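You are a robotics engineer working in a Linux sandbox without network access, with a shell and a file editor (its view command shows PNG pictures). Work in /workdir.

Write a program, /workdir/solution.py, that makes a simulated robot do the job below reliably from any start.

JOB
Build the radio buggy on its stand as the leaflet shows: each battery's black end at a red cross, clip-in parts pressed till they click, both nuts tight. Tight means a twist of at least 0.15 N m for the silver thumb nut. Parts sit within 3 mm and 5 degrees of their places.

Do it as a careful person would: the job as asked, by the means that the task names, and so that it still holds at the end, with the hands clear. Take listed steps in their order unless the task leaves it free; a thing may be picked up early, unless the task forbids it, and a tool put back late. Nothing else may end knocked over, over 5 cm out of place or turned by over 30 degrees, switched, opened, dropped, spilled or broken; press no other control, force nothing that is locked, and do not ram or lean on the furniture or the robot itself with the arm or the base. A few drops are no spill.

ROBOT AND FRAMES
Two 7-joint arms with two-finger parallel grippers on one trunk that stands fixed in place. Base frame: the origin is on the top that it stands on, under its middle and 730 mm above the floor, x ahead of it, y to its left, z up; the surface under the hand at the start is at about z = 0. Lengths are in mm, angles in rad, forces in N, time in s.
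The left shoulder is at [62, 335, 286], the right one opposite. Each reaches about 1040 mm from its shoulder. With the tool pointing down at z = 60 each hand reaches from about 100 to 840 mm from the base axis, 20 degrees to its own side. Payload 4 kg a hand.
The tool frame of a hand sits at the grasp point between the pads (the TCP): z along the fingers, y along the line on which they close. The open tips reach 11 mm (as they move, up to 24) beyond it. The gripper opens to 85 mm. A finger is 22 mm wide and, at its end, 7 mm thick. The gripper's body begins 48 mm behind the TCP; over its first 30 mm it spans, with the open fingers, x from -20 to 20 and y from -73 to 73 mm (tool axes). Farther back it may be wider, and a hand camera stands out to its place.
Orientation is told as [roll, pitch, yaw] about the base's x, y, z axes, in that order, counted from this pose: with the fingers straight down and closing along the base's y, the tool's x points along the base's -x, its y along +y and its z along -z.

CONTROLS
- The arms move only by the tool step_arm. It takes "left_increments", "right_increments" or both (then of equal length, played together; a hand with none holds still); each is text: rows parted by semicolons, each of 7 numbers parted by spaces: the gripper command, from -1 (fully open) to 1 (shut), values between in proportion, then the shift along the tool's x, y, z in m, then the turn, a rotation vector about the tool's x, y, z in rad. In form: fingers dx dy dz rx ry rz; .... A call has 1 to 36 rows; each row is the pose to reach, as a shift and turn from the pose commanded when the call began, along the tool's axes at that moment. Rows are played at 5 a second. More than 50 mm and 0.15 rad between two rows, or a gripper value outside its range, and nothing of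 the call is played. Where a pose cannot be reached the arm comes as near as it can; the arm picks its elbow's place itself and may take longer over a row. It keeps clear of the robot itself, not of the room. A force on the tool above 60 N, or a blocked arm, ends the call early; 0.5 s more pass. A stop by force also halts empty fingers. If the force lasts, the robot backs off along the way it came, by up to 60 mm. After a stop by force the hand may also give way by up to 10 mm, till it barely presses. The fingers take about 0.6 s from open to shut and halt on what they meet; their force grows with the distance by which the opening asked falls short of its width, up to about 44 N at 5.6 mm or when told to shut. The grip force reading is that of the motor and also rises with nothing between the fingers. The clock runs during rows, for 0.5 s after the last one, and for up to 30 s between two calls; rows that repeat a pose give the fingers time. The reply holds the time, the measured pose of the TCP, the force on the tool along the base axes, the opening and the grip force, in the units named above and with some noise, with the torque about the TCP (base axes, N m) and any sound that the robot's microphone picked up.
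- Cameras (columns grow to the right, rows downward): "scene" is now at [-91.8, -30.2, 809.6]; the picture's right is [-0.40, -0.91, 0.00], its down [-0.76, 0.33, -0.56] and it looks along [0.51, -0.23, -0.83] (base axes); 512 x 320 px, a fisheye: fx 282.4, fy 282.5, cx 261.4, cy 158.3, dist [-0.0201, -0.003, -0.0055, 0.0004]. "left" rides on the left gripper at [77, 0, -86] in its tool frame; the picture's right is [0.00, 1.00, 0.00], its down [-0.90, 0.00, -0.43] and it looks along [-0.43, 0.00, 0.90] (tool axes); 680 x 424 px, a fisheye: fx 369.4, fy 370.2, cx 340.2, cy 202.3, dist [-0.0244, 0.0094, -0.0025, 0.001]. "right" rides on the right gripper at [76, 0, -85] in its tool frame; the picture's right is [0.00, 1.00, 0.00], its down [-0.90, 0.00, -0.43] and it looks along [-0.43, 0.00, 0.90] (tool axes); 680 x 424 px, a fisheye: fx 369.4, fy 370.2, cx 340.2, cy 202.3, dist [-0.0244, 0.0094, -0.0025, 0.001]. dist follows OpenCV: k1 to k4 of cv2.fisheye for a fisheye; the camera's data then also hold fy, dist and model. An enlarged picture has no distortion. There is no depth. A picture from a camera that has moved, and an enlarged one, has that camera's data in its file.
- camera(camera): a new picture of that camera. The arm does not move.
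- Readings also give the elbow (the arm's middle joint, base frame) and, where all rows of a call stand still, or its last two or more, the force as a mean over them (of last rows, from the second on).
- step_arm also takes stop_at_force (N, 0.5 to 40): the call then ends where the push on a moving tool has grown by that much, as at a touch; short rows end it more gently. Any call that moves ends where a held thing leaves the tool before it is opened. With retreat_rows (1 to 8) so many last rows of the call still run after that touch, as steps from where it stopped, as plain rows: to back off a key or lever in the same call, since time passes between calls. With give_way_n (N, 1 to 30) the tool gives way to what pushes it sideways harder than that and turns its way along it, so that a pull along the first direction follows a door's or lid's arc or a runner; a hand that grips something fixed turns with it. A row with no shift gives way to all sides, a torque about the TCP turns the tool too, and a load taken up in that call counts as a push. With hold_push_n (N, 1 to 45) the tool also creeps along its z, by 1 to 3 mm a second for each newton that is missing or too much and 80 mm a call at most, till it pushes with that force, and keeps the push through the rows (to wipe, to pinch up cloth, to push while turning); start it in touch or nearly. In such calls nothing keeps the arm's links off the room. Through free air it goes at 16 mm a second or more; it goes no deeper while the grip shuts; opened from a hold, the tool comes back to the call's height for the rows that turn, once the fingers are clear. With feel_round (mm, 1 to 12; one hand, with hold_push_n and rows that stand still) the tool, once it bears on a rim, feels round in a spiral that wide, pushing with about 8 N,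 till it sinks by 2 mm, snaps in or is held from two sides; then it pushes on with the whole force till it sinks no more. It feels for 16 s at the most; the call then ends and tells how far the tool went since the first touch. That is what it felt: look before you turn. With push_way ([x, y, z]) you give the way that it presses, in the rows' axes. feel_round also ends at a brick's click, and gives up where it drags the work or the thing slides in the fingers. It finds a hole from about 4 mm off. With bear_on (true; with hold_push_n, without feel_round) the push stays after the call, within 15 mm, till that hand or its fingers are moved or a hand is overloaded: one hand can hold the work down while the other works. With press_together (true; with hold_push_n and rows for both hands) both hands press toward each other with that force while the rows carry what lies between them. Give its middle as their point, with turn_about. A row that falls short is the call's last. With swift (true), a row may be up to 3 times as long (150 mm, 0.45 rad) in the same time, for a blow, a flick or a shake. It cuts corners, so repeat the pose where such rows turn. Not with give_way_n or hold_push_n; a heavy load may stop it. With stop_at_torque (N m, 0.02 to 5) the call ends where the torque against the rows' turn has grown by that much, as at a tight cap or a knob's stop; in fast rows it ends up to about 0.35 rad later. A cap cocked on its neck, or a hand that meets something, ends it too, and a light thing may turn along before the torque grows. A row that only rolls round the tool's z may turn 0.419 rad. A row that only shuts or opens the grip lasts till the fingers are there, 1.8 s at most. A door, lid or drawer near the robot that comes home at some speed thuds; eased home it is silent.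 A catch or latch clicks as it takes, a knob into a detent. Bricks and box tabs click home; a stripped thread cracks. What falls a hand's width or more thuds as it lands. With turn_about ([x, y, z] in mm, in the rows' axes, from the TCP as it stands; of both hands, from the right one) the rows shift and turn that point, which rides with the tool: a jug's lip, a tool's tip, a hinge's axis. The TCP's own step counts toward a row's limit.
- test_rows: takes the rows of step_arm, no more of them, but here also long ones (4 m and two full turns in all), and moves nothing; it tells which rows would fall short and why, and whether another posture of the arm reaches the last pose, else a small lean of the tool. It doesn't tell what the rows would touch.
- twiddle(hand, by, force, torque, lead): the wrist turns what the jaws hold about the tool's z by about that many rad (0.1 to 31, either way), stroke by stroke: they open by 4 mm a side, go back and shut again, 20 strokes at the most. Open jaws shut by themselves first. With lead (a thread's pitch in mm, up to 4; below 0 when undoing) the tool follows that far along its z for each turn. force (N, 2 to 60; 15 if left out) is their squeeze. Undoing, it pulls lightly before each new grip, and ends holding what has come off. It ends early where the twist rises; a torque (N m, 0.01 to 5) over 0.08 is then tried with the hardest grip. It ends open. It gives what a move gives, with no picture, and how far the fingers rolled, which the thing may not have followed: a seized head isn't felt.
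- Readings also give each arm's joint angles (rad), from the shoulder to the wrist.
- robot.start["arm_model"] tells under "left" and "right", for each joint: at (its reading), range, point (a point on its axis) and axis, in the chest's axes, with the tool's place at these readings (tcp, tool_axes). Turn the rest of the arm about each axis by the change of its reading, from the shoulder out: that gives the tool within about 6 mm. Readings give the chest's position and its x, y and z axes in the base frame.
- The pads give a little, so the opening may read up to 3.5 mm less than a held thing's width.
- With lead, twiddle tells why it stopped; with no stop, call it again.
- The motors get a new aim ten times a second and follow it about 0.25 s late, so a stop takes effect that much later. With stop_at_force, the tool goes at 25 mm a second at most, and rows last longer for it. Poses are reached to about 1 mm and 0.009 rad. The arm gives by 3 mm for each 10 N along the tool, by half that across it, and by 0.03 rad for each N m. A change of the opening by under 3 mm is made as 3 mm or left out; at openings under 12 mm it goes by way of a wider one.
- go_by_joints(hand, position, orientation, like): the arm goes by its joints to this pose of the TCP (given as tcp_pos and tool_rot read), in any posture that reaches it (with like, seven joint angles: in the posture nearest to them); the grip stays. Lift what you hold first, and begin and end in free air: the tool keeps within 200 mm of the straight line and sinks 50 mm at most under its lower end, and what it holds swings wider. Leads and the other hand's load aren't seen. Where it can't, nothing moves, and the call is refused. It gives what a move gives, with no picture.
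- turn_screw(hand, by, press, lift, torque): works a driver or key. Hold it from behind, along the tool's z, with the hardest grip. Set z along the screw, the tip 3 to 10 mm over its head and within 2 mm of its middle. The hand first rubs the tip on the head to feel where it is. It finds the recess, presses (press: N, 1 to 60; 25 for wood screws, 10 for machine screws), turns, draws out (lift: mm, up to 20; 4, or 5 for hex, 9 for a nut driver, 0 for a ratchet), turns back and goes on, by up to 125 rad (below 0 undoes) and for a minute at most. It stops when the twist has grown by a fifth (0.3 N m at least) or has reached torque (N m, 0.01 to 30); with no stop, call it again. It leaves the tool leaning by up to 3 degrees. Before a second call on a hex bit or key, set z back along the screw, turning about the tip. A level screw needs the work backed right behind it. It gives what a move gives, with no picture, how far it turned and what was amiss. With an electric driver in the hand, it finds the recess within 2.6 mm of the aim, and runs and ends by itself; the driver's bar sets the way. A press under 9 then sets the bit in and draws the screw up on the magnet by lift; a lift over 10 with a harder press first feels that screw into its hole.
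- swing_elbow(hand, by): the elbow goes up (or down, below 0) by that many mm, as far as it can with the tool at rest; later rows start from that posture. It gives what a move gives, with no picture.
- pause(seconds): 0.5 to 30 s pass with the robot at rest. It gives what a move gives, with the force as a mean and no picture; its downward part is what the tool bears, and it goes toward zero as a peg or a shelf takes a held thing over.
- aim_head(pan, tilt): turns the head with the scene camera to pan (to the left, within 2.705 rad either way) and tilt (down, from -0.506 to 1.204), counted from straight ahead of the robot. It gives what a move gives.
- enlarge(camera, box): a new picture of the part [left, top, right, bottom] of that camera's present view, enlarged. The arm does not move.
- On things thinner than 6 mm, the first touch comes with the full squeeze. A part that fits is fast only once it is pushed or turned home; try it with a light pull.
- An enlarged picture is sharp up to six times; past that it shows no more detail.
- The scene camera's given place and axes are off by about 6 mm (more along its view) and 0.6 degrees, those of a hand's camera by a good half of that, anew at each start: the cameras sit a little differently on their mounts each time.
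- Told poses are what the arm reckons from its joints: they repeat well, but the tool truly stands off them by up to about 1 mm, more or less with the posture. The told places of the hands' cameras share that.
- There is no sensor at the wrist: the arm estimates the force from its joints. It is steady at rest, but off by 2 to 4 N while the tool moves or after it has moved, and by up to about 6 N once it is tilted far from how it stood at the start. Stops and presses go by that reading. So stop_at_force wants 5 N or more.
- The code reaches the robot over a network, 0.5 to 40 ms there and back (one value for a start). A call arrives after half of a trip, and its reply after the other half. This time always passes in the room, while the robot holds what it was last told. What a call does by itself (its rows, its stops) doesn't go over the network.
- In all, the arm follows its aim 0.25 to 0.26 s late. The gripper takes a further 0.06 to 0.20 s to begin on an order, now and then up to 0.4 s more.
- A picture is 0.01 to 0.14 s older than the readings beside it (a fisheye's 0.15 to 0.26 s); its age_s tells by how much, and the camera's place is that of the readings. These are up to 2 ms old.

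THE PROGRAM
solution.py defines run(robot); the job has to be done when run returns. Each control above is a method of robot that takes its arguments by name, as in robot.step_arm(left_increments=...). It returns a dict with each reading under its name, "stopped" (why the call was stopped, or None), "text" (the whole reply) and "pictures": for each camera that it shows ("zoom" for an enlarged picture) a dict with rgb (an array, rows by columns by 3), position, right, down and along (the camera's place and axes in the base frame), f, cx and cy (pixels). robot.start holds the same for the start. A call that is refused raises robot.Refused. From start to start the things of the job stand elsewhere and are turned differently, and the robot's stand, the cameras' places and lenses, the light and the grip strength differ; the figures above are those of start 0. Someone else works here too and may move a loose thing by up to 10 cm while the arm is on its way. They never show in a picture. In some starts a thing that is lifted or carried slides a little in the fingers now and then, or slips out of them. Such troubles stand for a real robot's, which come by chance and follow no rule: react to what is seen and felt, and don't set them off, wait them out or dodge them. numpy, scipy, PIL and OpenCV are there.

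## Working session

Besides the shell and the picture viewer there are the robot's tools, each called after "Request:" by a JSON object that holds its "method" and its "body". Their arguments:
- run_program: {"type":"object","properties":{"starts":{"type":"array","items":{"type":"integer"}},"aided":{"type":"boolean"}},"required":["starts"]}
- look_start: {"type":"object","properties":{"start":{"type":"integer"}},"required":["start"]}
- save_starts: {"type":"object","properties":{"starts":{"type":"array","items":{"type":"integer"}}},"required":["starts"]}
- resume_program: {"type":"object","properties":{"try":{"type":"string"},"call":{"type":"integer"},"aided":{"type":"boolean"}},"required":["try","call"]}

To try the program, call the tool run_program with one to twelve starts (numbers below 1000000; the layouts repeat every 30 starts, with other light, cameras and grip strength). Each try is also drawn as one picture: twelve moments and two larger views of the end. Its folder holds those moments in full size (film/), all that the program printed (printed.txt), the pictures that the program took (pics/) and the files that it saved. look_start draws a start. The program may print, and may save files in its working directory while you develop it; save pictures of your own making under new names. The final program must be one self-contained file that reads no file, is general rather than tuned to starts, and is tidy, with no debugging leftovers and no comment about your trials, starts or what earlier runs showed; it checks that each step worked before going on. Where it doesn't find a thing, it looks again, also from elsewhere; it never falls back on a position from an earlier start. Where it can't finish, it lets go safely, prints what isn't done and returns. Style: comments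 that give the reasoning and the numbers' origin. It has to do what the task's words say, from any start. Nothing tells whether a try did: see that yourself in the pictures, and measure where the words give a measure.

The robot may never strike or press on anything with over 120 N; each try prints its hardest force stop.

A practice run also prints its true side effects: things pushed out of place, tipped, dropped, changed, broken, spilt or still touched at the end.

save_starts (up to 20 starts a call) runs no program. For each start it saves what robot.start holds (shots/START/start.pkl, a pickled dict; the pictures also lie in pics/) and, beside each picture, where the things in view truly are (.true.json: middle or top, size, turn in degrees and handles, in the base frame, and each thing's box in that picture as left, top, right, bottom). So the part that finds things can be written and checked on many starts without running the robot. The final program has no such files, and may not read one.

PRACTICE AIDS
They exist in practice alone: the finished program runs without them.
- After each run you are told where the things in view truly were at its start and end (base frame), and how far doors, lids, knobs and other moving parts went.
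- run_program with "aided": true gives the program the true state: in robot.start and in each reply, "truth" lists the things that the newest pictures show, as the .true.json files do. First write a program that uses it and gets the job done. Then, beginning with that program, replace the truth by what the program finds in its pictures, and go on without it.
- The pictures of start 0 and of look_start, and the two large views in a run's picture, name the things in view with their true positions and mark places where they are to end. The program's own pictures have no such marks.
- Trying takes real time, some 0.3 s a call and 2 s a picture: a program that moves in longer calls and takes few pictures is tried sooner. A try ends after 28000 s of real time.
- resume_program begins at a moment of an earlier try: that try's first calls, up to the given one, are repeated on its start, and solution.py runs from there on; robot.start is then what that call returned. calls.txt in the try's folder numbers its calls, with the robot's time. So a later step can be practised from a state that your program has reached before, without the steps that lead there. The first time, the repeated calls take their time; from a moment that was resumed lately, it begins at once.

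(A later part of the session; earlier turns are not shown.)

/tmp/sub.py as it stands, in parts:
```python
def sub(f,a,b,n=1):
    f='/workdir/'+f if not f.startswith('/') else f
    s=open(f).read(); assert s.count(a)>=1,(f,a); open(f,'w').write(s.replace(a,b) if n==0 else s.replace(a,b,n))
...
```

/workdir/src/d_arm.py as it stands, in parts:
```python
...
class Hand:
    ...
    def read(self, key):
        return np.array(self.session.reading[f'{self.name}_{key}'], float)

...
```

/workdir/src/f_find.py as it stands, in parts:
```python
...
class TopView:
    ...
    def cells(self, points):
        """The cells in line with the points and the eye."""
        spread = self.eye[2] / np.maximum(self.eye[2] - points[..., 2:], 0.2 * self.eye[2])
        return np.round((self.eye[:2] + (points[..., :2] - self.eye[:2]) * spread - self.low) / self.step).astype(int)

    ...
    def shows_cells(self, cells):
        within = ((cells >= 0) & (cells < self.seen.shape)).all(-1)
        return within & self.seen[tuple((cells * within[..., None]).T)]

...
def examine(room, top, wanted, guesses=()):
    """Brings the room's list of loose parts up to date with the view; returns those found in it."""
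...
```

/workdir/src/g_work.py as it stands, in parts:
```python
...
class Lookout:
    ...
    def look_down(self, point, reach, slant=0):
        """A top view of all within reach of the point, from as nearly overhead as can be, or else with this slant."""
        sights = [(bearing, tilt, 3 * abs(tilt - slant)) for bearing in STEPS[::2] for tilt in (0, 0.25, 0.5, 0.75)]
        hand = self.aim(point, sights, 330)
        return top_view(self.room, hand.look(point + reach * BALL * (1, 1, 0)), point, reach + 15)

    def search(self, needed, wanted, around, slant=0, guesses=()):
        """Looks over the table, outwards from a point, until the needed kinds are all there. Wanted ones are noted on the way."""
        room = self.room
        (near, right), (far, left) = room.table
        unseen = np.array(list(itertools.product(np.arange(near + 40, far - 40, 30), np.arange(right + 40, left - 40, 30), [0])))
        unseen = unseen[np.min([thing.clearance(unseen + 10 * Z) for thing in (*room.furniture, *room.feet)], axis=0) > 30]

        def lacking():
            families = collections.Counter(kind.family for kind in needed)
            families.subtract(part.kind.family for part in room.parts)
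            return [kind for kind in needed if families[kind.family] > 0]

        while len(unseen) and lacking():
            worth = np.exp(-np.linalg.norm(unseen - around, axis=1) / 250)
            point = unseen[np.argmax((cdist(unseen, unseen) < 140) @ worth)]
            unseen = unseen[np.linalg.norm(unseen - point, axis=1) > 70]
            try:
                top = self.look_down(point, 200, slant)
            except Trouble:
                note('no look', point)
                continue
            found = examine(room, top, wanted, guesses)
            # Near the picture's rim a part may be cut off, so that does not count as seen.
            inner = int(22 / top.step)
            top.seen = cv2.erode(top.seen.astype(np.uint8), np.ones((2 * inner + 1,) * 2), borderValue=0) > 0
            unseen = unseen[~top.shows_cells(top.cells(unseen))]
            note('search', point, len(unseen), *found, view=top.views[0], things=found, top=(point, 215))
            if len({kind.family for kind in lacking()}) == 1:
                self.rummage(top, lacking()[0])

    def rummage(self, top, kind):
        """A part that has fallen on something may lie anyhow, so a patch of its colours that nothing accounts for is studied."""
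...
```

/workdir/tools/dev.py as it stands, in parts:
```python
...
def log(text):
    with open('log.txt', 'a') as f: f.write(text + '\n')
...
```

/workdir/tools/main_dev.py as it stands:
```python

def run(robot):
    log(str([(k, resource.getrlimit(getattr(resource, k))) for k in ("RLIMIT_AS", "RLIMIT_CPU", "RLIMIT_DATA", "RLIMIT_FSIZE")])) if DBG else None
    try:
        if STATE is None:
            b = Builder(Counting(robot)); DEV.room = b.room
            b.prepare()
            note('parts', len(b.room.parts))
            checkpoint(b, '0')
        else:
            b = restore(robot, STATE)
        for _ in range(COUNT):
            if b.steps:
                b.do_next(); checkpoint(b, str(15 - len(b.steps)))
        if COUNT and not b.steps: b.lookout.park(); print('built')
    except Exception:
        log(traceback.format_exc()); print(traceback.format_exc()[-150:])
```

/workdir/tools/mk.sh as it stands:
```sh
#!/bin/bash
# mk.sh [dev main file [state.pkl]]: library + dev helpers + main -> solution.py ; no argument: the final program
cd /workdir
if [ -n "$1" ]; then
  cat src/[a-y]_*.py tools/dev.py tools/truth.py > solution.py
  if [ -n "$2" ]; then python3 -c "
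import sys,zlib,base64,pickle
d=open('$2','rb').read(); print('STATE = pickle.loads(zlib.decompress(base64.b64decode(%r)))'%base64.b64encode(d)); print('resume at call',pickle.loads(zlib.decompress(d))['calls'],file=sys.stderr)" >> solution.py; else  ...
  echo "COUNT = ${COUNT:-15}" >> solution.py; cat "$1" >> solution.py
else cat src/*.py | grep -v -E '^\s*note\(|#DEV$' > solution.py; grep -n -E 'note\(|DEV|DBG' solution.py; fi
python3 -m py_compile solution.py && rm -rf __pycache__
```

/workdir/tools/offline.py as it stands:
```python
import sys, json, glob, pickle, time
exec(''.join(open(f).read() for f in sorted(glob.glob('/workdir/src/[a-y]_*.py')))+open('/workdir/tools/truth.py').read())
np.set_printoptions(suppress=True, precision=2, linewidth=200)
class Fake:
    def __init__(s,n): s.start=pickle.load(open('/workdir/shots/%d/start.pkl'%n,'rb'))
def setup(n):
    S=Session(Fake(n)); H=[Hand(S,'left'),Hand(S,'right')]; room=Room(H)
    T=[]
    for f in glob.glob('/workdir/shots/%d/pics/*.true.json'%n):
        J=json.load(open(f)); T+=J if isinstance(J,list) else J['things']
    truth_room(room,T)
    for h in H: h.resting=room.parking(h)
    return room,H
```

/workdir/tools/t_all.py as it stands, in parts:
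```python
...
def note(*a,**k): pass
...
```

```bash
cd /workdir && cat tools/t_all.py tools/st.py tools/shown.py /tmp/sub.py tools/sm.py; cat tools/lg.sh; ls runs/037_start47 | head -30; tail -60 runs/037_start47/log.txt | cut -c1-200
```

```text
"""t_all.py layouts...: plan every step with the truth, with routes"""
exec(open('/workdir/tools/offline.py').read())
def note(*a,**k): pass
def put(room,hand,q):
    T = hand.chain.forward(q)[0][0]; r = hand.session.reading
    r[hand.name + '_joint angles'] = list(q); r[hand.name + '_tcp_pos'] = list(T[:3, 3])
    r[hand.name + '_tool_rot'] = list(Rotation.from_matrix((T @ TOOL_DOWN)[:3, :3]).as_euler('xyz')); hand.aim = T
def lean(T): return np.degrees(np.arccos(np.clip(-T[2,2],-1,1)))
def routes(room,plan,h):
    hand=plan.hand; gap=round(min(85,plan.hold.width+plan.opening)); tool=plan.start@plan.grip
    for o in room.hands: put(room,o,o.resting)
    hand.session.reading[hand.name+'_finger_gap']=gap
    j,_=room.posture(hand,[tool@shift(-55*Z),tool,shift(40*Z)@tool],gap,margin=6,care=0.3)
    n=len(room.route(hand,j))
    j,_=room.posture(hand,[shift(40*Z)@tool],gap,margin=0,care=0.1,like=j); put(room,hand,j)
    hand.session.reading[hand.name+'_finger_gap']=plan.hold.gap
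    load=(plan.part,plan.grip); tool=plan.goal@plan.grip
    j,_=room.posture(hand,[shift(h*Z)@tool,tool],round(plan.hold.gap),load,margin=6,care=0.3)
    if j is None: return n,'NO GOAL'
    return n,len(room.route(hand,j,load))
def go(n):
    room,H=setup(n); c=room.chassis.pose[:3,3]; room.table=np.array([c[0]-385,-900]),np.array([c[0]+425,c[1]+583])
    print('== layout',n,c,len(room.parts),flush=True)
    for step in leaflet_steps([0,np.pi,0]):
        ps=[p for p in room.parts if p.kind is step.kind]
        if ps:
            part=ps[0]
            for other in room.parts:
                if other is not part and Thing(part.solid, room.chassis.pose@step.place).clearance(carry(other.pose, other.solid.skin(4)),40).min()<30:
                    t=time.process_time(); st=next(s for s in leaflet_steps([0,0,0]) if s.kind is other.kind)
                    plan=plan_stopover(Site(room,other,other.pose),Site(room,other,st.goal(room.chassis)))
                    print('  CLEAR',other.kind.name,other.middle[:2].round(),'for',step.kind.name,plan and (plan.cost,plan.goal[:2,3]),'%.0fs'%(time.process_time()-t))
                    if plan: other.pose=plan.goal
            for k in range(4):
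                t=time.process_time()
                plan,direct=plan_next(room,part,step.goal(room.chassis))
                t=time.process_time()-t; t2=time.process_time()
                if plan is None: print('  NONE',step.kind.name,part.middle.round(),'%.0fs'%t,flush=True); break
                try: r=routes(room,plan,step.entry+22-step.let_go if direct else 25)
                except Trouble as e: r=str(e).upper()
                t2=time.process_time()-t2
                if not direct or k or plan.cost>3.5 or t>15 or t2>15 or 'NO' in str(r) or ALL:
                    print('  %-13s %s %-5s %s cost %.1f ax %d lean %2.0f %2.0f route %s  %.0fs %.0fs'%(step.kind.name,part.middle[:2].round(),plan.hand.name,'direct' if direct else 'STOP  ',plan.cost,plan.hold.axis,lean(plan.start@plan.grip),lean(plan.goal@plan.grip),r,t,t2),flush=True)
                if direct: break
                part.pose=plan.goal
            room.parts.remove(part)
        room.chassis=Thing(Solid(room.chassis.solid.pieces+moved(step.place,step.kind.solid.pieces)),room.chassis.pose)
ALL='all' in sys.argv
if __name__=='__main__':
    for n in sys.argv[1:]:
        if n!='all': go(int(n))
"""load(run, tag) -> Builder from a checkpoint, arms parked, no robot"""
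import sys, json, glob, pickle, time, zlib, os
os.chdir('/tmp')
exec(''.join(open(f).read() for f in sorted(glob.glob('/workdir/src/[a-y]_*.py')))+open('/workdir/tools/dev.py').read()+open('/workdir/tools/truth.py').read())
def log(t): print(t)
class Fake:
    Refused = ValueError
    def __init__(s, start): s.start = start
def place(b, hand, q):
    T = hand.chain.forward(q)[0][0]; r = b.session.reading
    r[hand.name + '_joint angles'] = list(q); r[hand.name + '_tcp_pos'] = list(T[:3, 3])
    r[hand.name + '_tool_rot'] = list(Rotation.from_matrix((T @ TOOL_DOWN)[:3, :3]).as_euler('xyz')); hand.aim = T
def load(run, tag):
    st = pickle.loads(zlib.decompress(open(glob.glob('/workdir/runs/%s*/state_%s.pkl' % (run, tag))[0], 'rb').read()))
    b = restore(Fake(dict(st['start'])), st)
    for h in b.hands: place(b, h, h.resting)
    return b
"""shown.py run [calls...]: sheet of noted views with model edges"""
exec(open('/workdir/tools/meas.py').read())
def unname(s): return eval(s) if isinstance(s, str) else Solid(s)
def load_note(f):
    d=pickle.load(open(f,'rb')); T=d['told']; m=Mount(); m.offset=d['mount']
    v=View(dict(rgb=cv2.imdecode(d['jpg'],1),position=T[:3,3],right=T[:3,0],along=T[:3,2],f=d['f'],cx=d['centre'][0]+.5,cy=d['centre'][1]+.5),m)
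    v.cover=[Thing(Solid(p),T) for p,T in d['cover']]
    v.things=[Thing(unname(s),T) for s,T in d['things']]
    v.room=[Thing(unname(s),T) for s,T in d['room']]
    v.others=[t for t in v.room if not any(t.solid is u.solid and np.linalg.norm(t.middle-u.middle)<12 for u in v.things)]
    v.text=d['text']; return v
def notes(run,calls):
    fs=sorted(glob.glob('/workdir/runs/%s*/n[0-9]*.pkl'%run),key=lambda f:[int(x) for x in f.split('/n')[-1][:-4].split('_')])
    by={int(f.split('/n')[-1][:4]):f for f in fs}
    return [by[c] for c in (calls or by)]
if __name__=='__main__' and sys.argv[0].endswith('shown.py'):
    a=sys.argv[2:]; raw='raw' in a; a=[int(x) for x in a if x!='raw']
    ims=[]
    for f in notes(sys.argv[1],a):
        v=load_note(f); im=overlay(v,[] if raw else v.things,others=v.others)
        cv2.putText(im,f.split('/n')[-1][:4]+' '+v.text[:22],(5,22),0,0.7,(0,255,255),2); ims.append(im)
    n=len(ims); cols=1 if n==1 else 2 if n<=4 else 3 if n<=9 else 4 if n<=16 else 6
    sheet(ims,cols,sc=min(1,2.2/cols))
def sub(f,a,b,n=1):
    f='/workdir/'+f if not f.startswith('/') else f
    s=open(f).read(); assert s.count(a)>=1,(f,a); open(f,'w').write(s.replace(a,b) if n==0 else s.replace(a,b,n))
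def cut(f,a,b,new):
    f='/workdir/'+f
    s=open(f).read(); i=s.index(a); j=s.index(b,i) if b else len(s); open(f,'w').write(s[:i]+new+s[j:])
#!/usr/bin/env python3
# sm.py RUN... : anomalies of dev runs
import sys, glob, re
for arg in sys.argv[1:]:
  for d in sorted(glob.glob('/workdir/runs/%s*' % arg)):
    try: L = open(d + '/log.txt').read().split('\n')
    except OSError: continue
    print('==', d.split('/')[-1]); step = '-'; out = []; last = ''
    for l in L:
        t = re.sub(r' +', ' ', l).strip().replace('[ ', '[').replace(' ]', ']'); w = t.split(' ')
        if t.startswith('CHECKPOINT'): step = w[1]; last = t; continue
        if len(w) > 2 and w[0].isdigit(): t = w[0] + ' ' + ' '.join(w[2:]); w = t.split(' ')
        nums = lambda s: [float(x) for x in re.findall(r'-?\d+\.?\d*', s)]
        bad = False
        if 'TROUBLE' in t or 'REFUSED' in t or 'Error' in t or 'Trouble' in t or 'Missing' in t or 'no look' in t: bad = True
        elif re.search(r'pop|thud|crack|left the tool|out of reach|blocked|above|short', t) and '<' in t and not ('left the tool' in t and step in '13'): bad = True
        elif len(w) > 1:
            if w[1] == 'plan' and ' False ' in t: bad = True
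            if w[1] == 'felt': bad = True
            if w[1] == 'settle': bad = True
            if w[1] == 'approach' and (float(w[2]) < 0.65 or float(w[3]) > 4): bad = True
            if w[1] == 'buggy' and (float(w[2]) < 0.55 or max(map(abs, nums(t)[2:5])) > 2): bad = True
            if w[1] == 'placed' and (float(w[2]) < 0.68 or nums(t)[5] - float(w[2]) > 0.13 or max(map(abs, nums(t)[2:4])) > 1.5): bad = True
            if w[1] == 'in' and (max(nums(t)[1:5]) < 0.62 or max(map(abs, nums(t)[5:8])) > 2.5 or max(map(abs, nums(t)[8:11])) > 3): bad = True
            if w[1] == 'mount' and int(w[2]) < 4: bad = True
            if w[1] == 'down' and w[2] == 'True' and nums(t)[3] > 6: bad = True
        if bad: print(' s%s %s' % (step, t[:190]))
    print(' ', last, '|', open(d + '/printed.txt').read().strip().split('\n')[-1][:150] if glob.glob(d + '/printed.txt') else '')
#!/bin/bash
# lg.sh RUN [width] [regex to keep]
grep -v -E "went (left|right)|calibrate|REFUSED" /workdir/runs/$1*/log.txt | grep -E "${3:-.}" | sed -e 's/stopped in row \([0-9]*\) (.* hand): the force on the tool changed by as much as was asked.*/FORCE STOP/' -e 's/^ *\([0-9]*\) *[0-9.]* */\1 /' -e 's/  */ /g; s/\[ /[/g; s/ \]/]/g' | cut -c1-${2:-170}
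calls.txt
fault.txt
film
film.png
log.txt
n0019_1.pkl
n0021_2.pkl
n0030_3.pkl
n0032_4.pkl
n0039_5.pkl
n0042_6.pkl
n0045_7.pkl
n0047_8.pkl
n0051_9.pkl
n0054_10.pkl
n0056_11.pkl
n0058_12.pkl
n0062_13.pkl
n0065_14.pkl
n0068_15.pkl
n0072_16.pkl
n0075_17.pkl
n0079_18.pkl
n0085_19.pkl
n0087_20.pkl
n0089_21.pkl
n0092_22.pkl
n0095_23.pkl
n0103_24.pkl
n0108_25.pkl
 470 1570.3  went right 0.01 [ 244.  -154.4  163.9] took 3.47 at [ 0.19  0.2  -0.01  2.34 -0.61  0.86 -0.78]
 471 1570.3  settle 0.74 0.71 [ 219.17 -115.45   51.29] [16.01 -3.35 -0.42]
 473 1606.2  went right 0.02 [ 216.2 -126.7  127.5] took 4.37 at [ 0.89  0.19  0.01  2.37 -0.06  0.57  0.48]
 474 1606.2  approach 0.79 1.25 0.01 0.91
 476 1609.7    <step_arm> stopped in row 7 (right hand): the force on the tool changed by as much as was asked; the commanded pose now lies on the row's line, as far along as the tool got
 476 1609.7  grasp True 27.60 14 [ 0.22  0.19 -3.92] [-0.2 -0.4  2.8]
 478 1612.0  TROUBLE battery the fingers met something
 479 1614.3  went right 0.01 [ 200.9 -184.9  263. ] took 2.24 at [ 0.64 -0.42  0.01  2.35 -0.13  0.97  0.47]
 481 1615.8  inspect battery battery(228,-142,38)0.86 battery(218,-115,51)0.82
 482 1627.6  went right 0.01 [ 274.7 -139.1  164.1] took 3.19 at [ 0.5   0.46  0.01  1.91 -0.23  1.22 -0.35]
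 483 1627.6  settle 0.86 0.83 [ 228.28 -141.81   43.99] [ 6.14 14.89  0.47]
 484 1636.9  went right 0.06 [ 172.8 -139.3  275.1] took 2.84 at [ 1.24 -0.34 -0.04  2.27  0.21  1.02 -0.84]
 485 1636.9  inspect battery battery(228,-142,38)0.84 battery(219,-116,51)0.81
 486 1648.5  went right 0.05 [ 244.1 -154.9  175.8] took 3.48 at [ 0.24  0.17  0.05  2.32 -0.59  0.92 -0.81]
 487 1648.5  settle 0.81 0.66 [ 218.92 -116.11   51.54] [0.   0.   1.37]
 489 1685.8  went right 0.02 [ 214.8 -131.9  127.1] took 5.97 at [ 0.89  0.18  0.02  2.38 -0.06  0.56 -2.64]
 490 1685.8  approach 0.69 0.49 0.01 0.78
 492 1689.3    <step_arm> stopped in row 7 (right hand): the force on the tool changed by as much as was asked; the commanded pose now lies on the row's line, as far along as the tool got
 492 1689.3  grasp True 28.40 14 [ 0.55 -0.57 -3.82] [-2.3  0.9  3.7]
 494 1691.6  TROUBLE battery the fingers met something
 495 1694.2  went right 0.24 [ 184.3 -115.7  262.9] took 2.53 at [ 1.12 -0.04 -0.23  2.09  0.27  1.19 -1.99]
 497 1695.8  inspect battery battery(228,-142,38)0.90 battery(219,-116,51)0.81
 498 1708.9  went right 0.01 [ 274.8 -139.4  164.2] took 5.46 at [ 0.48  0.46 -0.01  1.91 -0.23  1.21 -0.36]
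 499 1708.9  settle 0.90 0.81 [ 228.7  -142.45   38.08] [ 0.56 -0.11  0.42]
 500 1718.1  went right 0.07 [ 173.1 -139.6  275.1] took 2.76 at [ 1.23 -0.34 -0.04  2.27  0.2   1.02 -0.84]
 501 1718.1  inspect battery battery(228,-142,37)0.86 battery(219,-115,51)0.82
 502 1729.1  went right 0.04 [ 244.5 -154.6  176. ] took 3.43 at [ 0.23  0.17  0.04  2.32 -0.59  0.92 -0.81]
 503 1729.1  settle 0.82 0.72 [ 219.15 -115.95   50.71] [ 0.05 -0.01  0.55]
 505 1765.1  went right 0.04 [ 215.8 -127.1  126.1] took 4.47 at [ 0.84  0.19 -0.04  2.37 -0.04  0.56  0.45]
 506 1765.1  approach 0.79 1.61 0.01 0.98
 508 1768.6    <step_arm> stopped in row 7 (right hand): the force on the tool changed by as much as was asked; the commanded pose now lies on the row's line, as far along as the tool got
 508 1768.6  grasp True 28.00 14 [ 0.4   0.78 -4.57] [-1.2  0.5  4.5]
 510 1770.8  TROUBLE battery the fingers met something
 511 1773.2  went right 0.01 [ 200.8 -185.2  261.3] took 2.34 at [ 0.62 -0.42 -0.    2.35 -0.13  0.96  0.48]
 513 1774.7  inspect battery battery(228,-142,38)0.85 battery(218,-116,50)0.83
 514 1787.2  went right 0.01 [ 274.6 -138.9  164.2] took 3.16 at [ 0.5   0.45  0.01  1.91 -0.23  1.21 -0.36]
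 515 1787.2  settle 0.85 0.81 [ 228.28 -142.03   44.58] [11.83 40.11  0.99]
 516 1796.1  went right 0.07 [ 172.9 -139.4  274.9] took 2.87 at [ 1.24 -0.34 -0.04  2.27  0.2   1.02 -0.84]
 517 1796.1  inspect battery battery(229,-142,38)0.85 battery(220,-116,50)0.82
 518 1806.6  went right 0.00 [ 245.6 -154.3  175.4] took 3.35 at [ 0.2   0.17  0.    2.32 -0.58  0.91 -0.82]
 519 1806.6  settle 0.82 0.61 [ 219.99 -116.23   41.  ] [ -4.24 -12.89  -2.09]
 520 1839.8  went right 0.03 [ 183.2 -166.5  262.5] took 3.20 at [ 1.15 -0.39 -0.01  2.33  0.18  0.99 -0.71]
 521 1839.8  inspect battery battery(228,-142,38)0.87 battery(219,-114,41)0.82
 522 1849.6  went right 0.01 [ 275.6 -139.1  163.7] took 2.86 at [ 0.48  0.46 -0.01  1.91 -0.23  1.21 -0.36]
 523 1849.6  settle 0.87 0.84 [ 228.67 -142.03   44.02] [  0.06 -12.29  -0.22]
 524 1881.8  went right 0.02 [ 463.7 -317.   342.9] took 2.20 at [-0.05  0.18  0.01  1.54 -0.12  1.37 -0.17]
 525 1884.0  went right 0.06 [ 389.1 -553.9  582.6] took 2.20 at [-0.54 -0.1   0.05  1.2   0.01  1.5  -0.01]
 527 1887.3  went left 0.02 [476.6  31.6 367. ] took 2.36 at [ 0.6   0.3  -0.01  1.33 -0.    1.27  0.28]
 528 1889.6  went left 0.02 [ 228.9 -154.8  121.5] took 2.30 at [ 1.21  0.71 -0.02  1.45 -0.01  1.05  0.56]
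 529 1889.6  approach 0.89 1.13 0.02 0.24
 532 1894.2  grasp False 0.00 14 [ 1.69 -2.38 -6.99] [ 0.1 -1.2  9.4]
 534 1896.8  TROUBLE battery the fingers missed it
Traceback (most recent call last):
  File "solution.py", line 2326, in run
    b.do_next(); checkpoint(b, str(15 - len(b.steps)))
    ~~~~~~~~~^^
  File "solution.py", line 1863, in do_next
    raise Trouble(f'the {step.kind.name} could not be fitted')
<run_path>.Trouble: the battery could not be fitted
```

```bash
cd /workdir && cat > /tmp/ed.py <<'E'
exec(open('/tmp/sub.py').read())
sub('src/g_work.py','''            try:
                top = self.look_down(point, 200, slant)
            except Trouble:
                note('no look', point)
                continue
            found = examine(room, top, wanted, guesses)
            # Near the picture's rim a part may be cut off, so that does not count as seen.
            inner = int(22 / top.step)
            top.seen = cv2.erode(top.seen.astype(np.uint8), np.ones((2 * inner + 1,) * 2), borderValue=0) > 0
            unseen = unseen[~top.shows_cells(top.cells(unseen))]
            note('search', point, len(unseen), *found, view=top.views[0], things=found, top=(point, 215))
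            if len({kind.family for kind in lacking()}) == 1:
                self.rummage(top, lacking()[0])
''','''            try:
                top = self.look_down(point, 200, slant)
                found = examine(room, top, wanted, guesses)
                # Near the picture's rim a part may be cut off, so that does not count as seen.
                inner = int(22 / top.step)
                top.seen = cv2.erode(top.seen.astype(np.uint8), np.ones((2 * inner + 1,) * 2), borderValue=0) > 0
                unseen = unseen[~top.shows_cells(top.cells(unseen))]
                note('search', point, len(unseen), *found, view=top.views[0], things=found, top=(point, 215))
                if len({kind.family for kind in lacking()}) == 1:
                    self.rummage(top, lacking()[0])
            except Trouble as trouble:
                print(f'a look at the table was left out: {trouble}')
''')
E
python3 /tmp/ed.py; export OMP_NUM_THREADS=1; (timeout 500 python3 tools/t_all.py 3 all > /tmp/a3.txt 2>&1 &) ; tools/lg.sh 037_start47 150 | sed -n '/CHECKPOINT 5/,/^440/p' | cut -c1-150 | head -70
```

```text
 CHECKPOINT 5 call 289 cpu 328 mem 580
294 inspect battery receiver(340,-190,8)0.99 battery(310,-125,6)0.85
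294 plan battery left 0.08 True 0.00 0.00 1
300 approach 0.89 0.50 0.01 3.54
303 grasp False 14.00 14 [-0.22 0.03 -0.24] [-0.9 0.1 -0.3]
305 in hand [0.72 0.92 0.93 0.93] [-0.57 -0.26 -0.27] [-0.01 -0.09 0.34]
307 <go_by_joints> stopped (left hand): the held thing left the tool; the commanded pose is now the measured one
307 TROUBLE battery stopped (left hand): the held thing left the tool; the commanded pose is now the measured one
311 inspect battery battery(366,8,6)0.78
313 settle 0.78 0.89 [366.89 9.29 13.01] [14.95 -8.64 -0.98]
313 plan battery left 1.00 True 0.30 0.00 1
316 approach 0.89 1.31 0.00 4.17
319 grasp False 13.60 14 [-0.47 0.22 -0.38] [-0.2 -1.2 0.8]
321 in hand [0.82 0.82 0.82 0.78] [0. 0. 0.] [0. 0. 0.]
326 in hand [0.82 0.8 0.84 0.83] [0. 0. 0.] [-0. -0. -0.]
326 buggy 0.76 [0.88 0.02 0.31] 0.47
326 line up [-0.04 1.37 19.72] [-0.01 0.16 -0.62]
328 down False [0.26 0.17 4.22] [-1.8 0.7 4.4]
332 buggy 0.80 [2.29 -0.08 0.34] 0.42
332 placed 0.90 [-0.1 -0.01 -0.24] 0.90 4.00
335 <step_arm> FORCE STOP
336 <step_arm> heard: snap
336 pressed 27 [0.42 -0.48 -1.15] [-0.9 8. 27.9]
338 buggy 0.80 [0.83 -0.23 -0.29] 0.46
338 placed 0.90 [-0.14 -0.33 -0.69] 0.94 0
 CHECKPOINT 6 call 339 cpu 404 mem 580
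343 inspect battery battery(246,113,6)0.86
343 plan battery right 0.16 True 0.00 0.00 1
350 approach 0.88 2.58 0.01 4.11
353 grasp False 14.00 14 [-0.03 -0.49 0.23] [-1.1 -0.4 0.6]
354 <step_arm> stopped in row 3 (right hand): the held thing left the tool; the commanded pose is now the measured one
354 TROUBLE battery it has slipped out
359 search [251.58 127.65 0.] 761 battery(244,111,6)0.89
361 inspect battery battery(244,110,6)0.86
361 plan battery right 0.13 True 0.00 0.00 1
368 approach 0.85 3.73 0.01 4.00
371 grasp False 14.00 14 [0.41 0.37 -0.09] [-1.6 0. 1.1]
373 in hand [0.67 0.78 0.79 0.82] [-12.46 -0.35 15.73] [-0. -6.86 0.06]
377 in hand [0.77 0.83 0.8 0.83] [-0.02 0.19 0.01] [-0.09 -0.11 0.79]
377 buggy 0.80 [-0.22 0.14 0.21] 0.04
377 line up [-0.16 0.18 19.78] [-0.01 -0.02 -0.98]
379 <step_arm> FORCE STOP
379 down True [0.74 -0.12 4.18] [-1.2 -0.9 1.4]
383 buggy 0.71 [0.46 0.14 0.25] 0.04
383 placed 0.51 [0.24 -0.64 0.63] 0.62 4.00
383 TROUBLE battery it is not in its place
386 inspect battery battery(229,-143,38)0.89 battery(219,-116,38)0.78
388 settle 0.89 0.79 [229.18 -143.21 38.34] [0.36 -0.09 0.33]
390 inspect battery battery(229,-143,38)0.89 battery(219,-116,38)0.78
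392 settle 0.78 0.63 [219.97 -116.2 41.39] [22.65 21.58 4.64]
394 inspect battery battery(229,-143,38)0.88 battery(220,-116,41)0.78
396 settle 0.78 0.69 [220.1 -116.03 52.12] [1.06 -4.93 -1.51]
399 approach 0.67 0.57 0.01 0.98
401 <step_arm> FORCE STOP
401 grasp True 28.00 14 [0.09 0.16 -4.74] [-1.9 -0.2 3.2]
403 TROUBLE battery the fingers met something
406 inspect battery battery(228,-142,38)0.90 battery(220,-115,52)0.76
408 settle 0.90 0.80 [228.97 -142.87 38.17] [0.21 -0.05 0.28]
410 inspect battery battery(229,-143,38)0.88 battery(220,-116,52)0.75
412 settle 0.75 0.64 [220.23 -116.38 52.34] [-0.18 0.05 0.4]
415 approach 0.76 0.79 0.00 0.81
417 <step_arm> FORCE STOP
417 grasp True 28.00 14 [-0.17 0.73 -5.16] [-0.3 0.6 1.6]
419 TROUBLE battery the fingers met something
422 inspect battery battery(228,-143,38)0.88 battery(219,-116,38)0.79
424 settle 0.88 0.84 [228.74 -142.81 45.04] [2.61 5.48 0.4]
426 inspect battery battery(229,-143,38)0.86 battery(219,-116,38)0.75
428 settle 0.75 0.72 [218.26 -115.24 27.49] [8.12 7.86 -3.06]
428 plan battery left 48.24 False 0.11 0.00 1
434 approach 0.94 0.51 0.01 0.79
```

```bash
cd /workdir && sleep 120; cat /tmp/a3.txt; COUNT=2 tools/mk.sh tools/main_dev.py runs/037_start47/state_6.pkl; sed -n 380,386p runs/037_start47/calls.txt | cut -c1-120
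```

```text
== layout 3 [310.  50.  32.] 15
  motor         [287. 290.] left  direct cost 3.1 ax 1 lean 45 45 route (1, 2)  5s 1s
  rear axle     [175. 179.] right direct cost 1.5 ax 0 lean  0  0 route (1, 2)  5s 0s
  gearbox cover [130. 425.] left  direct cost 1.4 ax 0 lean 30 30 route (1, 2)  5s 0s
  CLEAR thumb nut [385. -81.] for front axle (np.float64(2.1303647928058975), array([160., 130.])) 20s
  front axle    [287. 374.] left  direct cost 1.6 ax 0 lean  0  0 route (1, 3)  8s 1s
  axle clamp    [345. 448.] left  direct cost 0.7 ax 0 lean  0  0 route (1, 3)  4s 1s
  battery       [526. 398.] left  direct cost 0.1 ax 1 lean  0  0 route (1, 2)  3s 1s
  battery       [619. 310.] left  direct cost 6.2 ax 0 lean 30  0 route (1, 3)  73s 0s
380 1144.3 s step_arm
381 1145.9 s step_arm
382 1147.4 s step_arm
383 1147.4 s enlarge
384 1150.0 s go_by_joints
385 1151.7 s step_arm
386 1151.8 s enlargeresume at call 339
```

Request:
{"method": "resume_program", "body": {"try": "037_start47", "call": 383}}

```text
start 47: the program ran to its end; ended at 2228 s after 282 calls; force stops 0; side effects: none; picture: runs/038_start47/film.png
truly, at the start (base frame, mm): geared rear axle middle [235.0, 28.0, 24.0], turned -80.0 degrees; plain front axle middle [127.0, 150.0, 24.0], turned -91.0 degrees; buggy body middle [143.0, -479.0, 16.0], turned -90.0 degrees; toy motor middle [51.0, 249.0, 8.0], turned -49.0 degrees; gearbox cover middle [214.0, 363.0, 14.0], turned -64.0 degrees; axle clamp middle [410.0, 291.0, 11.0], turned 74.0 degrees; orange battery middle [247.0, 116.0, 7.0], turned 126.0 degrees; orange battery middle [367.0, 10.0, 13.0], turned 88.0 degrees; orange battery middle [310.0, -126.0, 7.0], turned -169.0 degrees; radio receiver middle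 [291.0, -230.0, 9.0], turned 122.0 degrees; buggy bumper middle [-48.0, -341.0, 7.0], turned -168.0 degrees; silver thumb nut middle [340.0, -382.0, 24.0], turned 86.0 degrees; silver thumb nut middle [480.0, -479.0, 14.0], turned 63.0 degrees; buggy aerial middle [350.0, -445.0, 58.0], turned -90.0 degrees; buggy wing middle [284.0, -472.0, 12.0], turned 170.0 degrees; buggy leaflet middle [502.0, -189.0, 133.0], turned -88.0 degrees
truly, at the end (base frame, mm): geared rear axle middle [211.0, -68.0, 45.0], turned -90.0 degrees; plain front axle middle [210.0, -232.0, 45.0], turned -90.0 degrees; buggy body middle [143.0, -479.0, 16.0], turned -90.0 degrees; toy motor middle [208.0, -84.0, 45.0], turned -90.0 degrees; gearbox cover middle [210.0, -74.0, 47.0], turned -90.0 degrees; axle clamp middle [210.0, -232.0, 44.0], turned -90.0 degrees; orange battery middle [215.0, -133.0, 46.0], turned -104.0 degrees; orange battery middle [193.0, -142.0, 39.0], turned -91.0 degrees; orange battery middle [229.0, -142.0, 46.0], turned -104.0 degrees; radio receiver middle [340.0, -190.0, 9.0], turned 120.0 degrees; buggy bumper middle [-48.0, -341.0, 7.0], turned -168.0 degrees; silver thumb nut middle [340.0, -382.0, 24.0], turned 86.0 degrees; silver thumb nut middle [480.0, -479.0, 14.0], turned 63.0 degrees; buggy aerial middle [350.0, -445.0, 58.0], turned -90.0 degrees; buggy wing middle [284.0, -472.0, 12.0], turned 170.0 degrees; buggy chassis middle [210.0, -150.0, 54.0], turned -90.0 degrees
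battery: the fingers met something
battery: the fingers met something
battery: the fingers met something
battery: the fingers met something
battery: the fingers met something
battery: the fingers met something
battery: the fingers met something
battery: the fingers met something
battery: the fingers met something
battery: the fingers met something
olution.py", line 1952, in do_next
    raise Trouble(f'the {step.kind.name} could not be fitted')
<run_path>.Trouble: the battery could not be fitted
```

```bash
cd /workdir && cat /tmp/a3.txt | tail -9; tools/lg.sh 038_start47 150 | head -70
```

```text
  battery       [415. 272.] right direct cost 0.2 ax 1 lean  0  0 route (2, 2)  3s 1s
  bumper        [136. -26.] right direct cost 0.4 ax 1 lean 15 15 route (1, 3)  5s 0s
  receiver      [ 513. -261.] right direct cost 0.1 ax 1 lean  0  0 route (1, 2)  4s 1s
  body          [ 251. -243.] left  direct cost 0.1 ax 1 lean  0  0 route (1, 2)  4s 0s
  thumb nut     [160. 130.] right direct cost 0.1 ax 1 lean  0  0 route (1, 2)  4s 0s
  thumb nut     [ 488. -121.] left  direct cost 0.1 ax 1 lean  0  0 route (1, 1)  5s 0s
  aerial        [ 450. -245.] right direct cost 0.8 ax 1 lean 15 15 route (3, 1)  11s 0s
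  wing          [ 443. -353.] right STOP   cost 4.0 ax 1 lean  8  1 route (1, 1)  15s 0s
  wing          [ 300. -230.] left  direct cost 1.9 ax 1 lean 16 60 route (1, 4)  0s 1s
344 inspect battery
347 search [251.58 127.65 0.] 756
351 search [191.58 -142.35 0.] 683 receiver(339,-190,8)0.84
351 study battery(221,-133,41)0.00
353 study+
355 study+
360 study+
360 settle battery(228,-143,44)0.86 [-28.71 38.97 -98.11]
365 inspect battery battery(229,-144,38)0.86
365 study battery(229,-144,38)0.86
367 study+
369 study+
371 study+
371 settle battery(228,-142,45)0.81 [7.3 27.58 0.44]
371 plan battery left 0.03 True 0.03 0.00 1
377 approach 0.97 0.97 0.01 0.49
379 <step_arm> FORCE STOP
379 grasp True 28.00 14 [0.68 0.02 -12.29] [-0.1 -2.3 1.1]
381 TROUBLE battery the fingers met something
386 inspect battery battery(228,-142,39)0.92 battery(218,-115,38)0.78
386 study battery(228,-142,39)0.92
388 study+
390 study+
396 study+
396 settle battery(228,-142,45)0.86 [-4.15 -18.81 0.08]
401 inspect battery battery(228,-142,38)0.92 battery(219,-116,38)0.73
401 study battery(219,-116,38)0.73
403 study+
405 study+
407 study+
407 settle battery(228,-142,45)0.87 [34.72 -9.03 -174.77]
410 approach 0.95 0.43 0.01 0.56
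412 <step_arm> FORCE STOP
412 grasp True 28.00 14 [0.06 -0.13 -10.04] [-1.1 0.4 3.]
414 TROUBLE battery the fingers met something
417 inspect battery battery(228,-142,45)0.87 battery(218,-116,38)0.78
417 study battery(228,-142,45)0.87
419 study+
419 settle level battery(228,-142,44)0.87
421 inspect battery battery(229,-142,38)0.90 battery(219,-116,38)0.73
421 study battery(219,-116,38)0.73
423 study+
425 study+
427 study+
427 settle battery(228,-142,45)0.86 [125.83 -31.94 -122.69]
433 approach 0.97 0.50 0.00 0.78
435 <step_arm> FORCE STOP
435 grasp True 28.80 14 [-0.98 -0.03 -12.04] [0.1 -0.2 0.5]
437 TROUBLE battery the fingers met something
442 inspect battery battery(228,-142,39)0.91 battery(219,-116,38)0.79
442 study battery(228,-142,39)0.91
444 study+
446 study+
448 study+
448 settle battery(229,-142,45)0.84 [-8.65 -37.99 -0.15]
450 inspect battery battery(229,-142,38)0.90 battery(219,-116,38)0.75
450 study battery(219,-116,38)0.75
452 study+
454 study+
456 study+
456 settle battery(229,-142,45)0.85 [-10.73 3.86 -178.46]
459 approach 0.97 0.62 0.01 0.42
461 <step_arm> FORCE STOP
461 grasp True 28.80 14 [-0.2 -0.12 -11.89] [-0.6 0.3 3.]
463 TROUBLE battery the fingers met something
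466 inspect battery battery(229,-142,39)0.91
466 study battery(229,-142,39)0.91
468 study+
470 study+
476 study+
```

```bash
cd /workdir && python3 tools/shown.py 038_start47 386 388 390 396 403 405 raw
```

```text
(no output)
```

View /workdir/view/a.png

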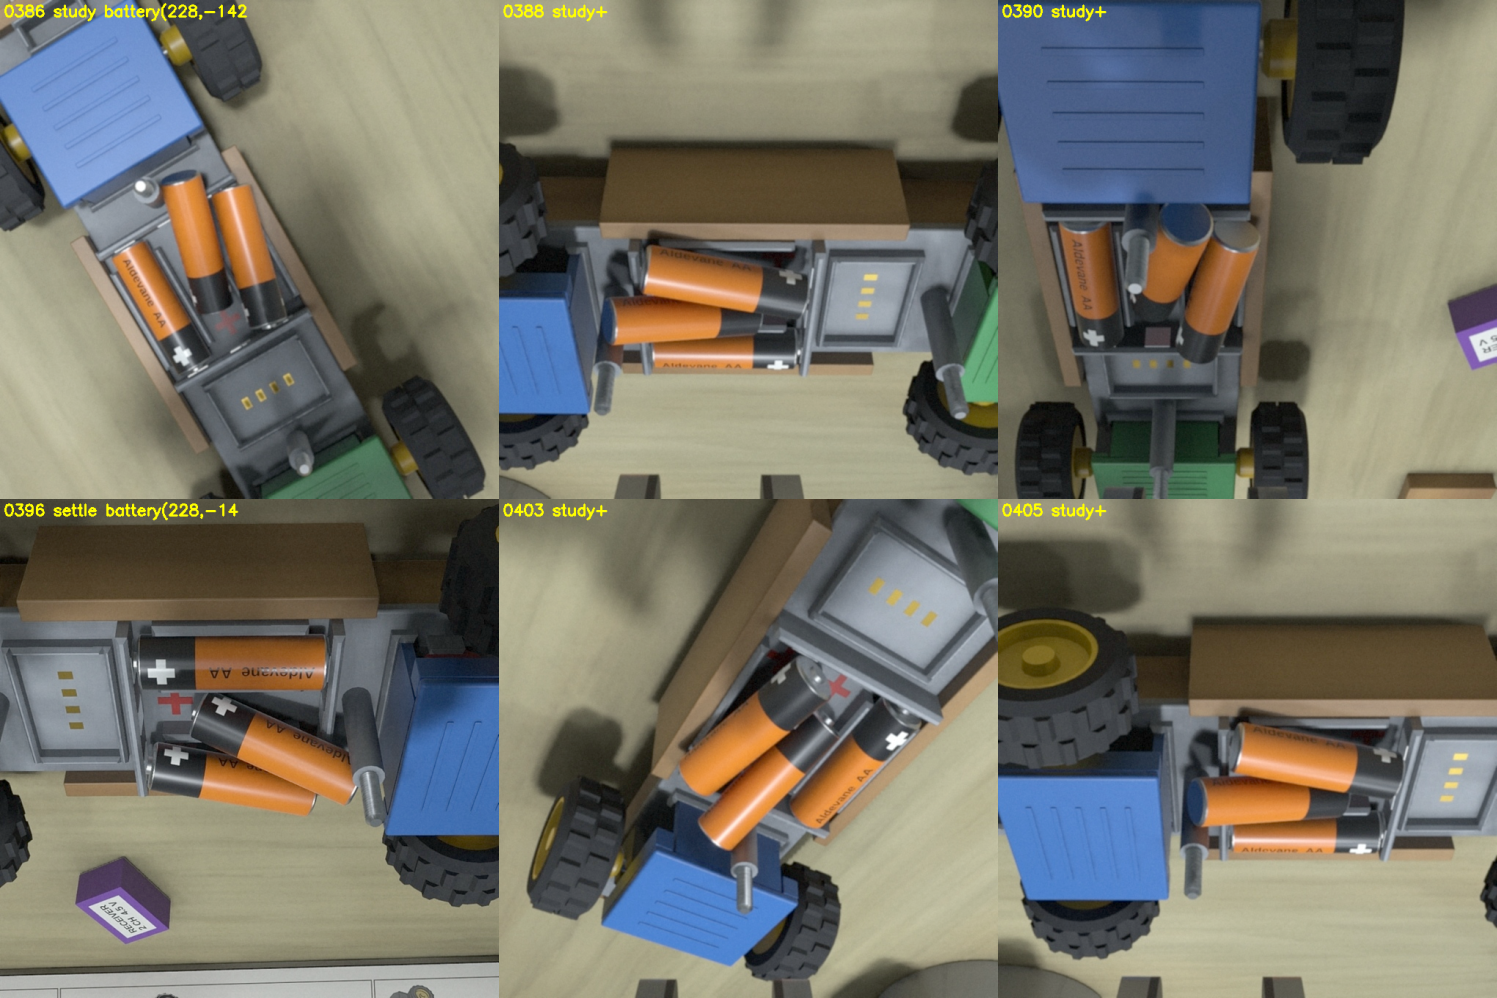

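```bash
cd /workdir && for d in runs/02[5-9]* runs/03[0-7]*; do [ -f $d/log.txt ] && grep -H -B3 -E "TROUBLE.*(slipped|left the tool)" $d/log.txt | grep -v TROUBLE | sed -e 's/runs.//; s/.log.txt//; s/  */ /g' | cut -c1-170; done; echo; grep -h "in hand" runs/03[3-7]*/log.txt | wc -l; for d in runs/03[2-7]*; do python3 - $d <<'E'
import sys,re
d=sys.argv[1]; step='-'
try: L=open(d+'/log.txt').read().split('\n')
except OSError: L=[]
for l in L:
    if l.startswith('CHECKPOINT'): step=l.split()[1]
    if 'in hand' in l:
        n=[float(x) for x in re.findall(r'-?\d+\.?\d*',l)]
        if len(n)>=12 and (max(map(abs,n[6:9]))>2 or max(map(abs,n[9:12]))>2.5): print(d[5:],'step',step,n[0],n[2:])
E
done
```

```text
034_start17- 334 909.6 in hand [0.71 0.85 0.85 0.8 ] [-0.41 0.12 -0.3 ] [-0. 0.2 -0.26]
034_start17- 335 914.2 <go_by_joints> stopped (right hand): the held thing left the tool; the commanded pose is now the measured one
034_start17- 335 914.2 went right 0.92 [ 293.6 -108.7 71.9] took 4.06 at [ 0.57 0.48 -0.42 2.3 0.81 0.48 -1.5 ]
--
034_start17- 382 1011.0 went left 0.01 [246.1 115.1 121.2] took 1.25 at [ 0.85 0.27 0. 2.29 -0. 0.6 0.08]
034_start17- 383 1015.3 <go_by_joints> heard: thud | stopped (left hand): the held thing left the tool; the commanded pose is now the measured one
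034_start17- 383 1015.3 went left 1.85 [256. 22.2 123.9] took 4.30 at [ 0.99 0.4 -0. 2.04 -0.01 0.7 -0.99]
035_start11- 324 808.7 in hand [0.64 0.84 0.83 0.78] [ 0.1 -0.69 -0.17] [-0. 0.02 -0.49]
035_start11- 325 811.0 <go_by_joints> stopped (left hand): the held thing left the tool; the commanded pose is now the measured one
035_start11- 325 811.0 went left 0.50 [420.5 130.6 93.5] took 1.89 at [ 0.5 0.54 -0. 1.93 0. 0.68 0.1 ]
037_start47- 306 925.3 went left 0.04 [ 309.5 -126. 122. ] took 1.12 at [ 1.04 0.68 -0.04 1.51 0.02 0.95 1.86]
037_start47- 307 929.1 <go_by_joints> stopped (left hand): the held thing left the tool; the commanded pose is now the measured one
037_start47- 307 929.1 went left 0.49 [ 225.1 -140.6 121. ] took 3.80 at [ 1.23 0.64 -0. 1.59 -0. 0.91 0.75]
--
037_start47- 350 1077.2 approach 0.88 2.58 0.01 4.11
037_start47- 353 1081.7 grasp False 14.00 14 [-0.03 -0.49 0.23] [-1.1 -0.4 0.6]
037_start47- 354 1082.9 <step_arm> stopped in row 3 (right hand): the held thing left the tool; the commanded pose is now the measured one

513
032_start1 step 11 409.0 [0.77, 0.81, 0.9, 0.83, -1.86, -0.13, 2.28, -0.13, 1.23, 0.01]
032_start2 step 11 446.0 [0.75, 0.77, 0.88, 0.77, -1.58, 0.02, 2.16, -0.05, 1.17, -0.22]
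032_start2 step 12 498.0 [0.63, 0.84, 0.89, 0.83, -0.87, 0.02, 2.81, 0.11, 1.49, -0.07]
035_start40 step 6 289.0 [0.85, 0.88, 0.89, 0.9, 1.64, -0.12, -2.32, 0.04, 2.4, 0.09]
035_start40 step 11 439.0 [0.83, 0.86, 0.91, 0.78, -0.05, -0.11, -0.93, 0.04, -3.0, -0.18]
035_start40 step 12 493.0 [0.92, 0.92, 0.96, 0.96, -1.14, -0.05, 0.74, 0.06, -2.91, -0.11]
037_start13 step 3 233.0 [0.77, 0.76, 0.84, 0.84, -0.29, -0.12, -1.09, -0.55, 3.39, -0.01]
037_start47 step 6 373.0 [0.67, 0.78, 0.79, 0.82, -12.46, -0.35, 15.73, -0.0, -6.86, 0.06]
037_start48 step 13 600.0 [0.47, 0.59, 0.84, 0.81, 2.89, 1.19, -3.3, 1.17, -2.39, 0.38]
037_start48 step 13 603.0 [0.8, 0.81, 0.83, 0.84, -1.78, 0.24, 1.94, 0.77, 3.36, 0.25]
```

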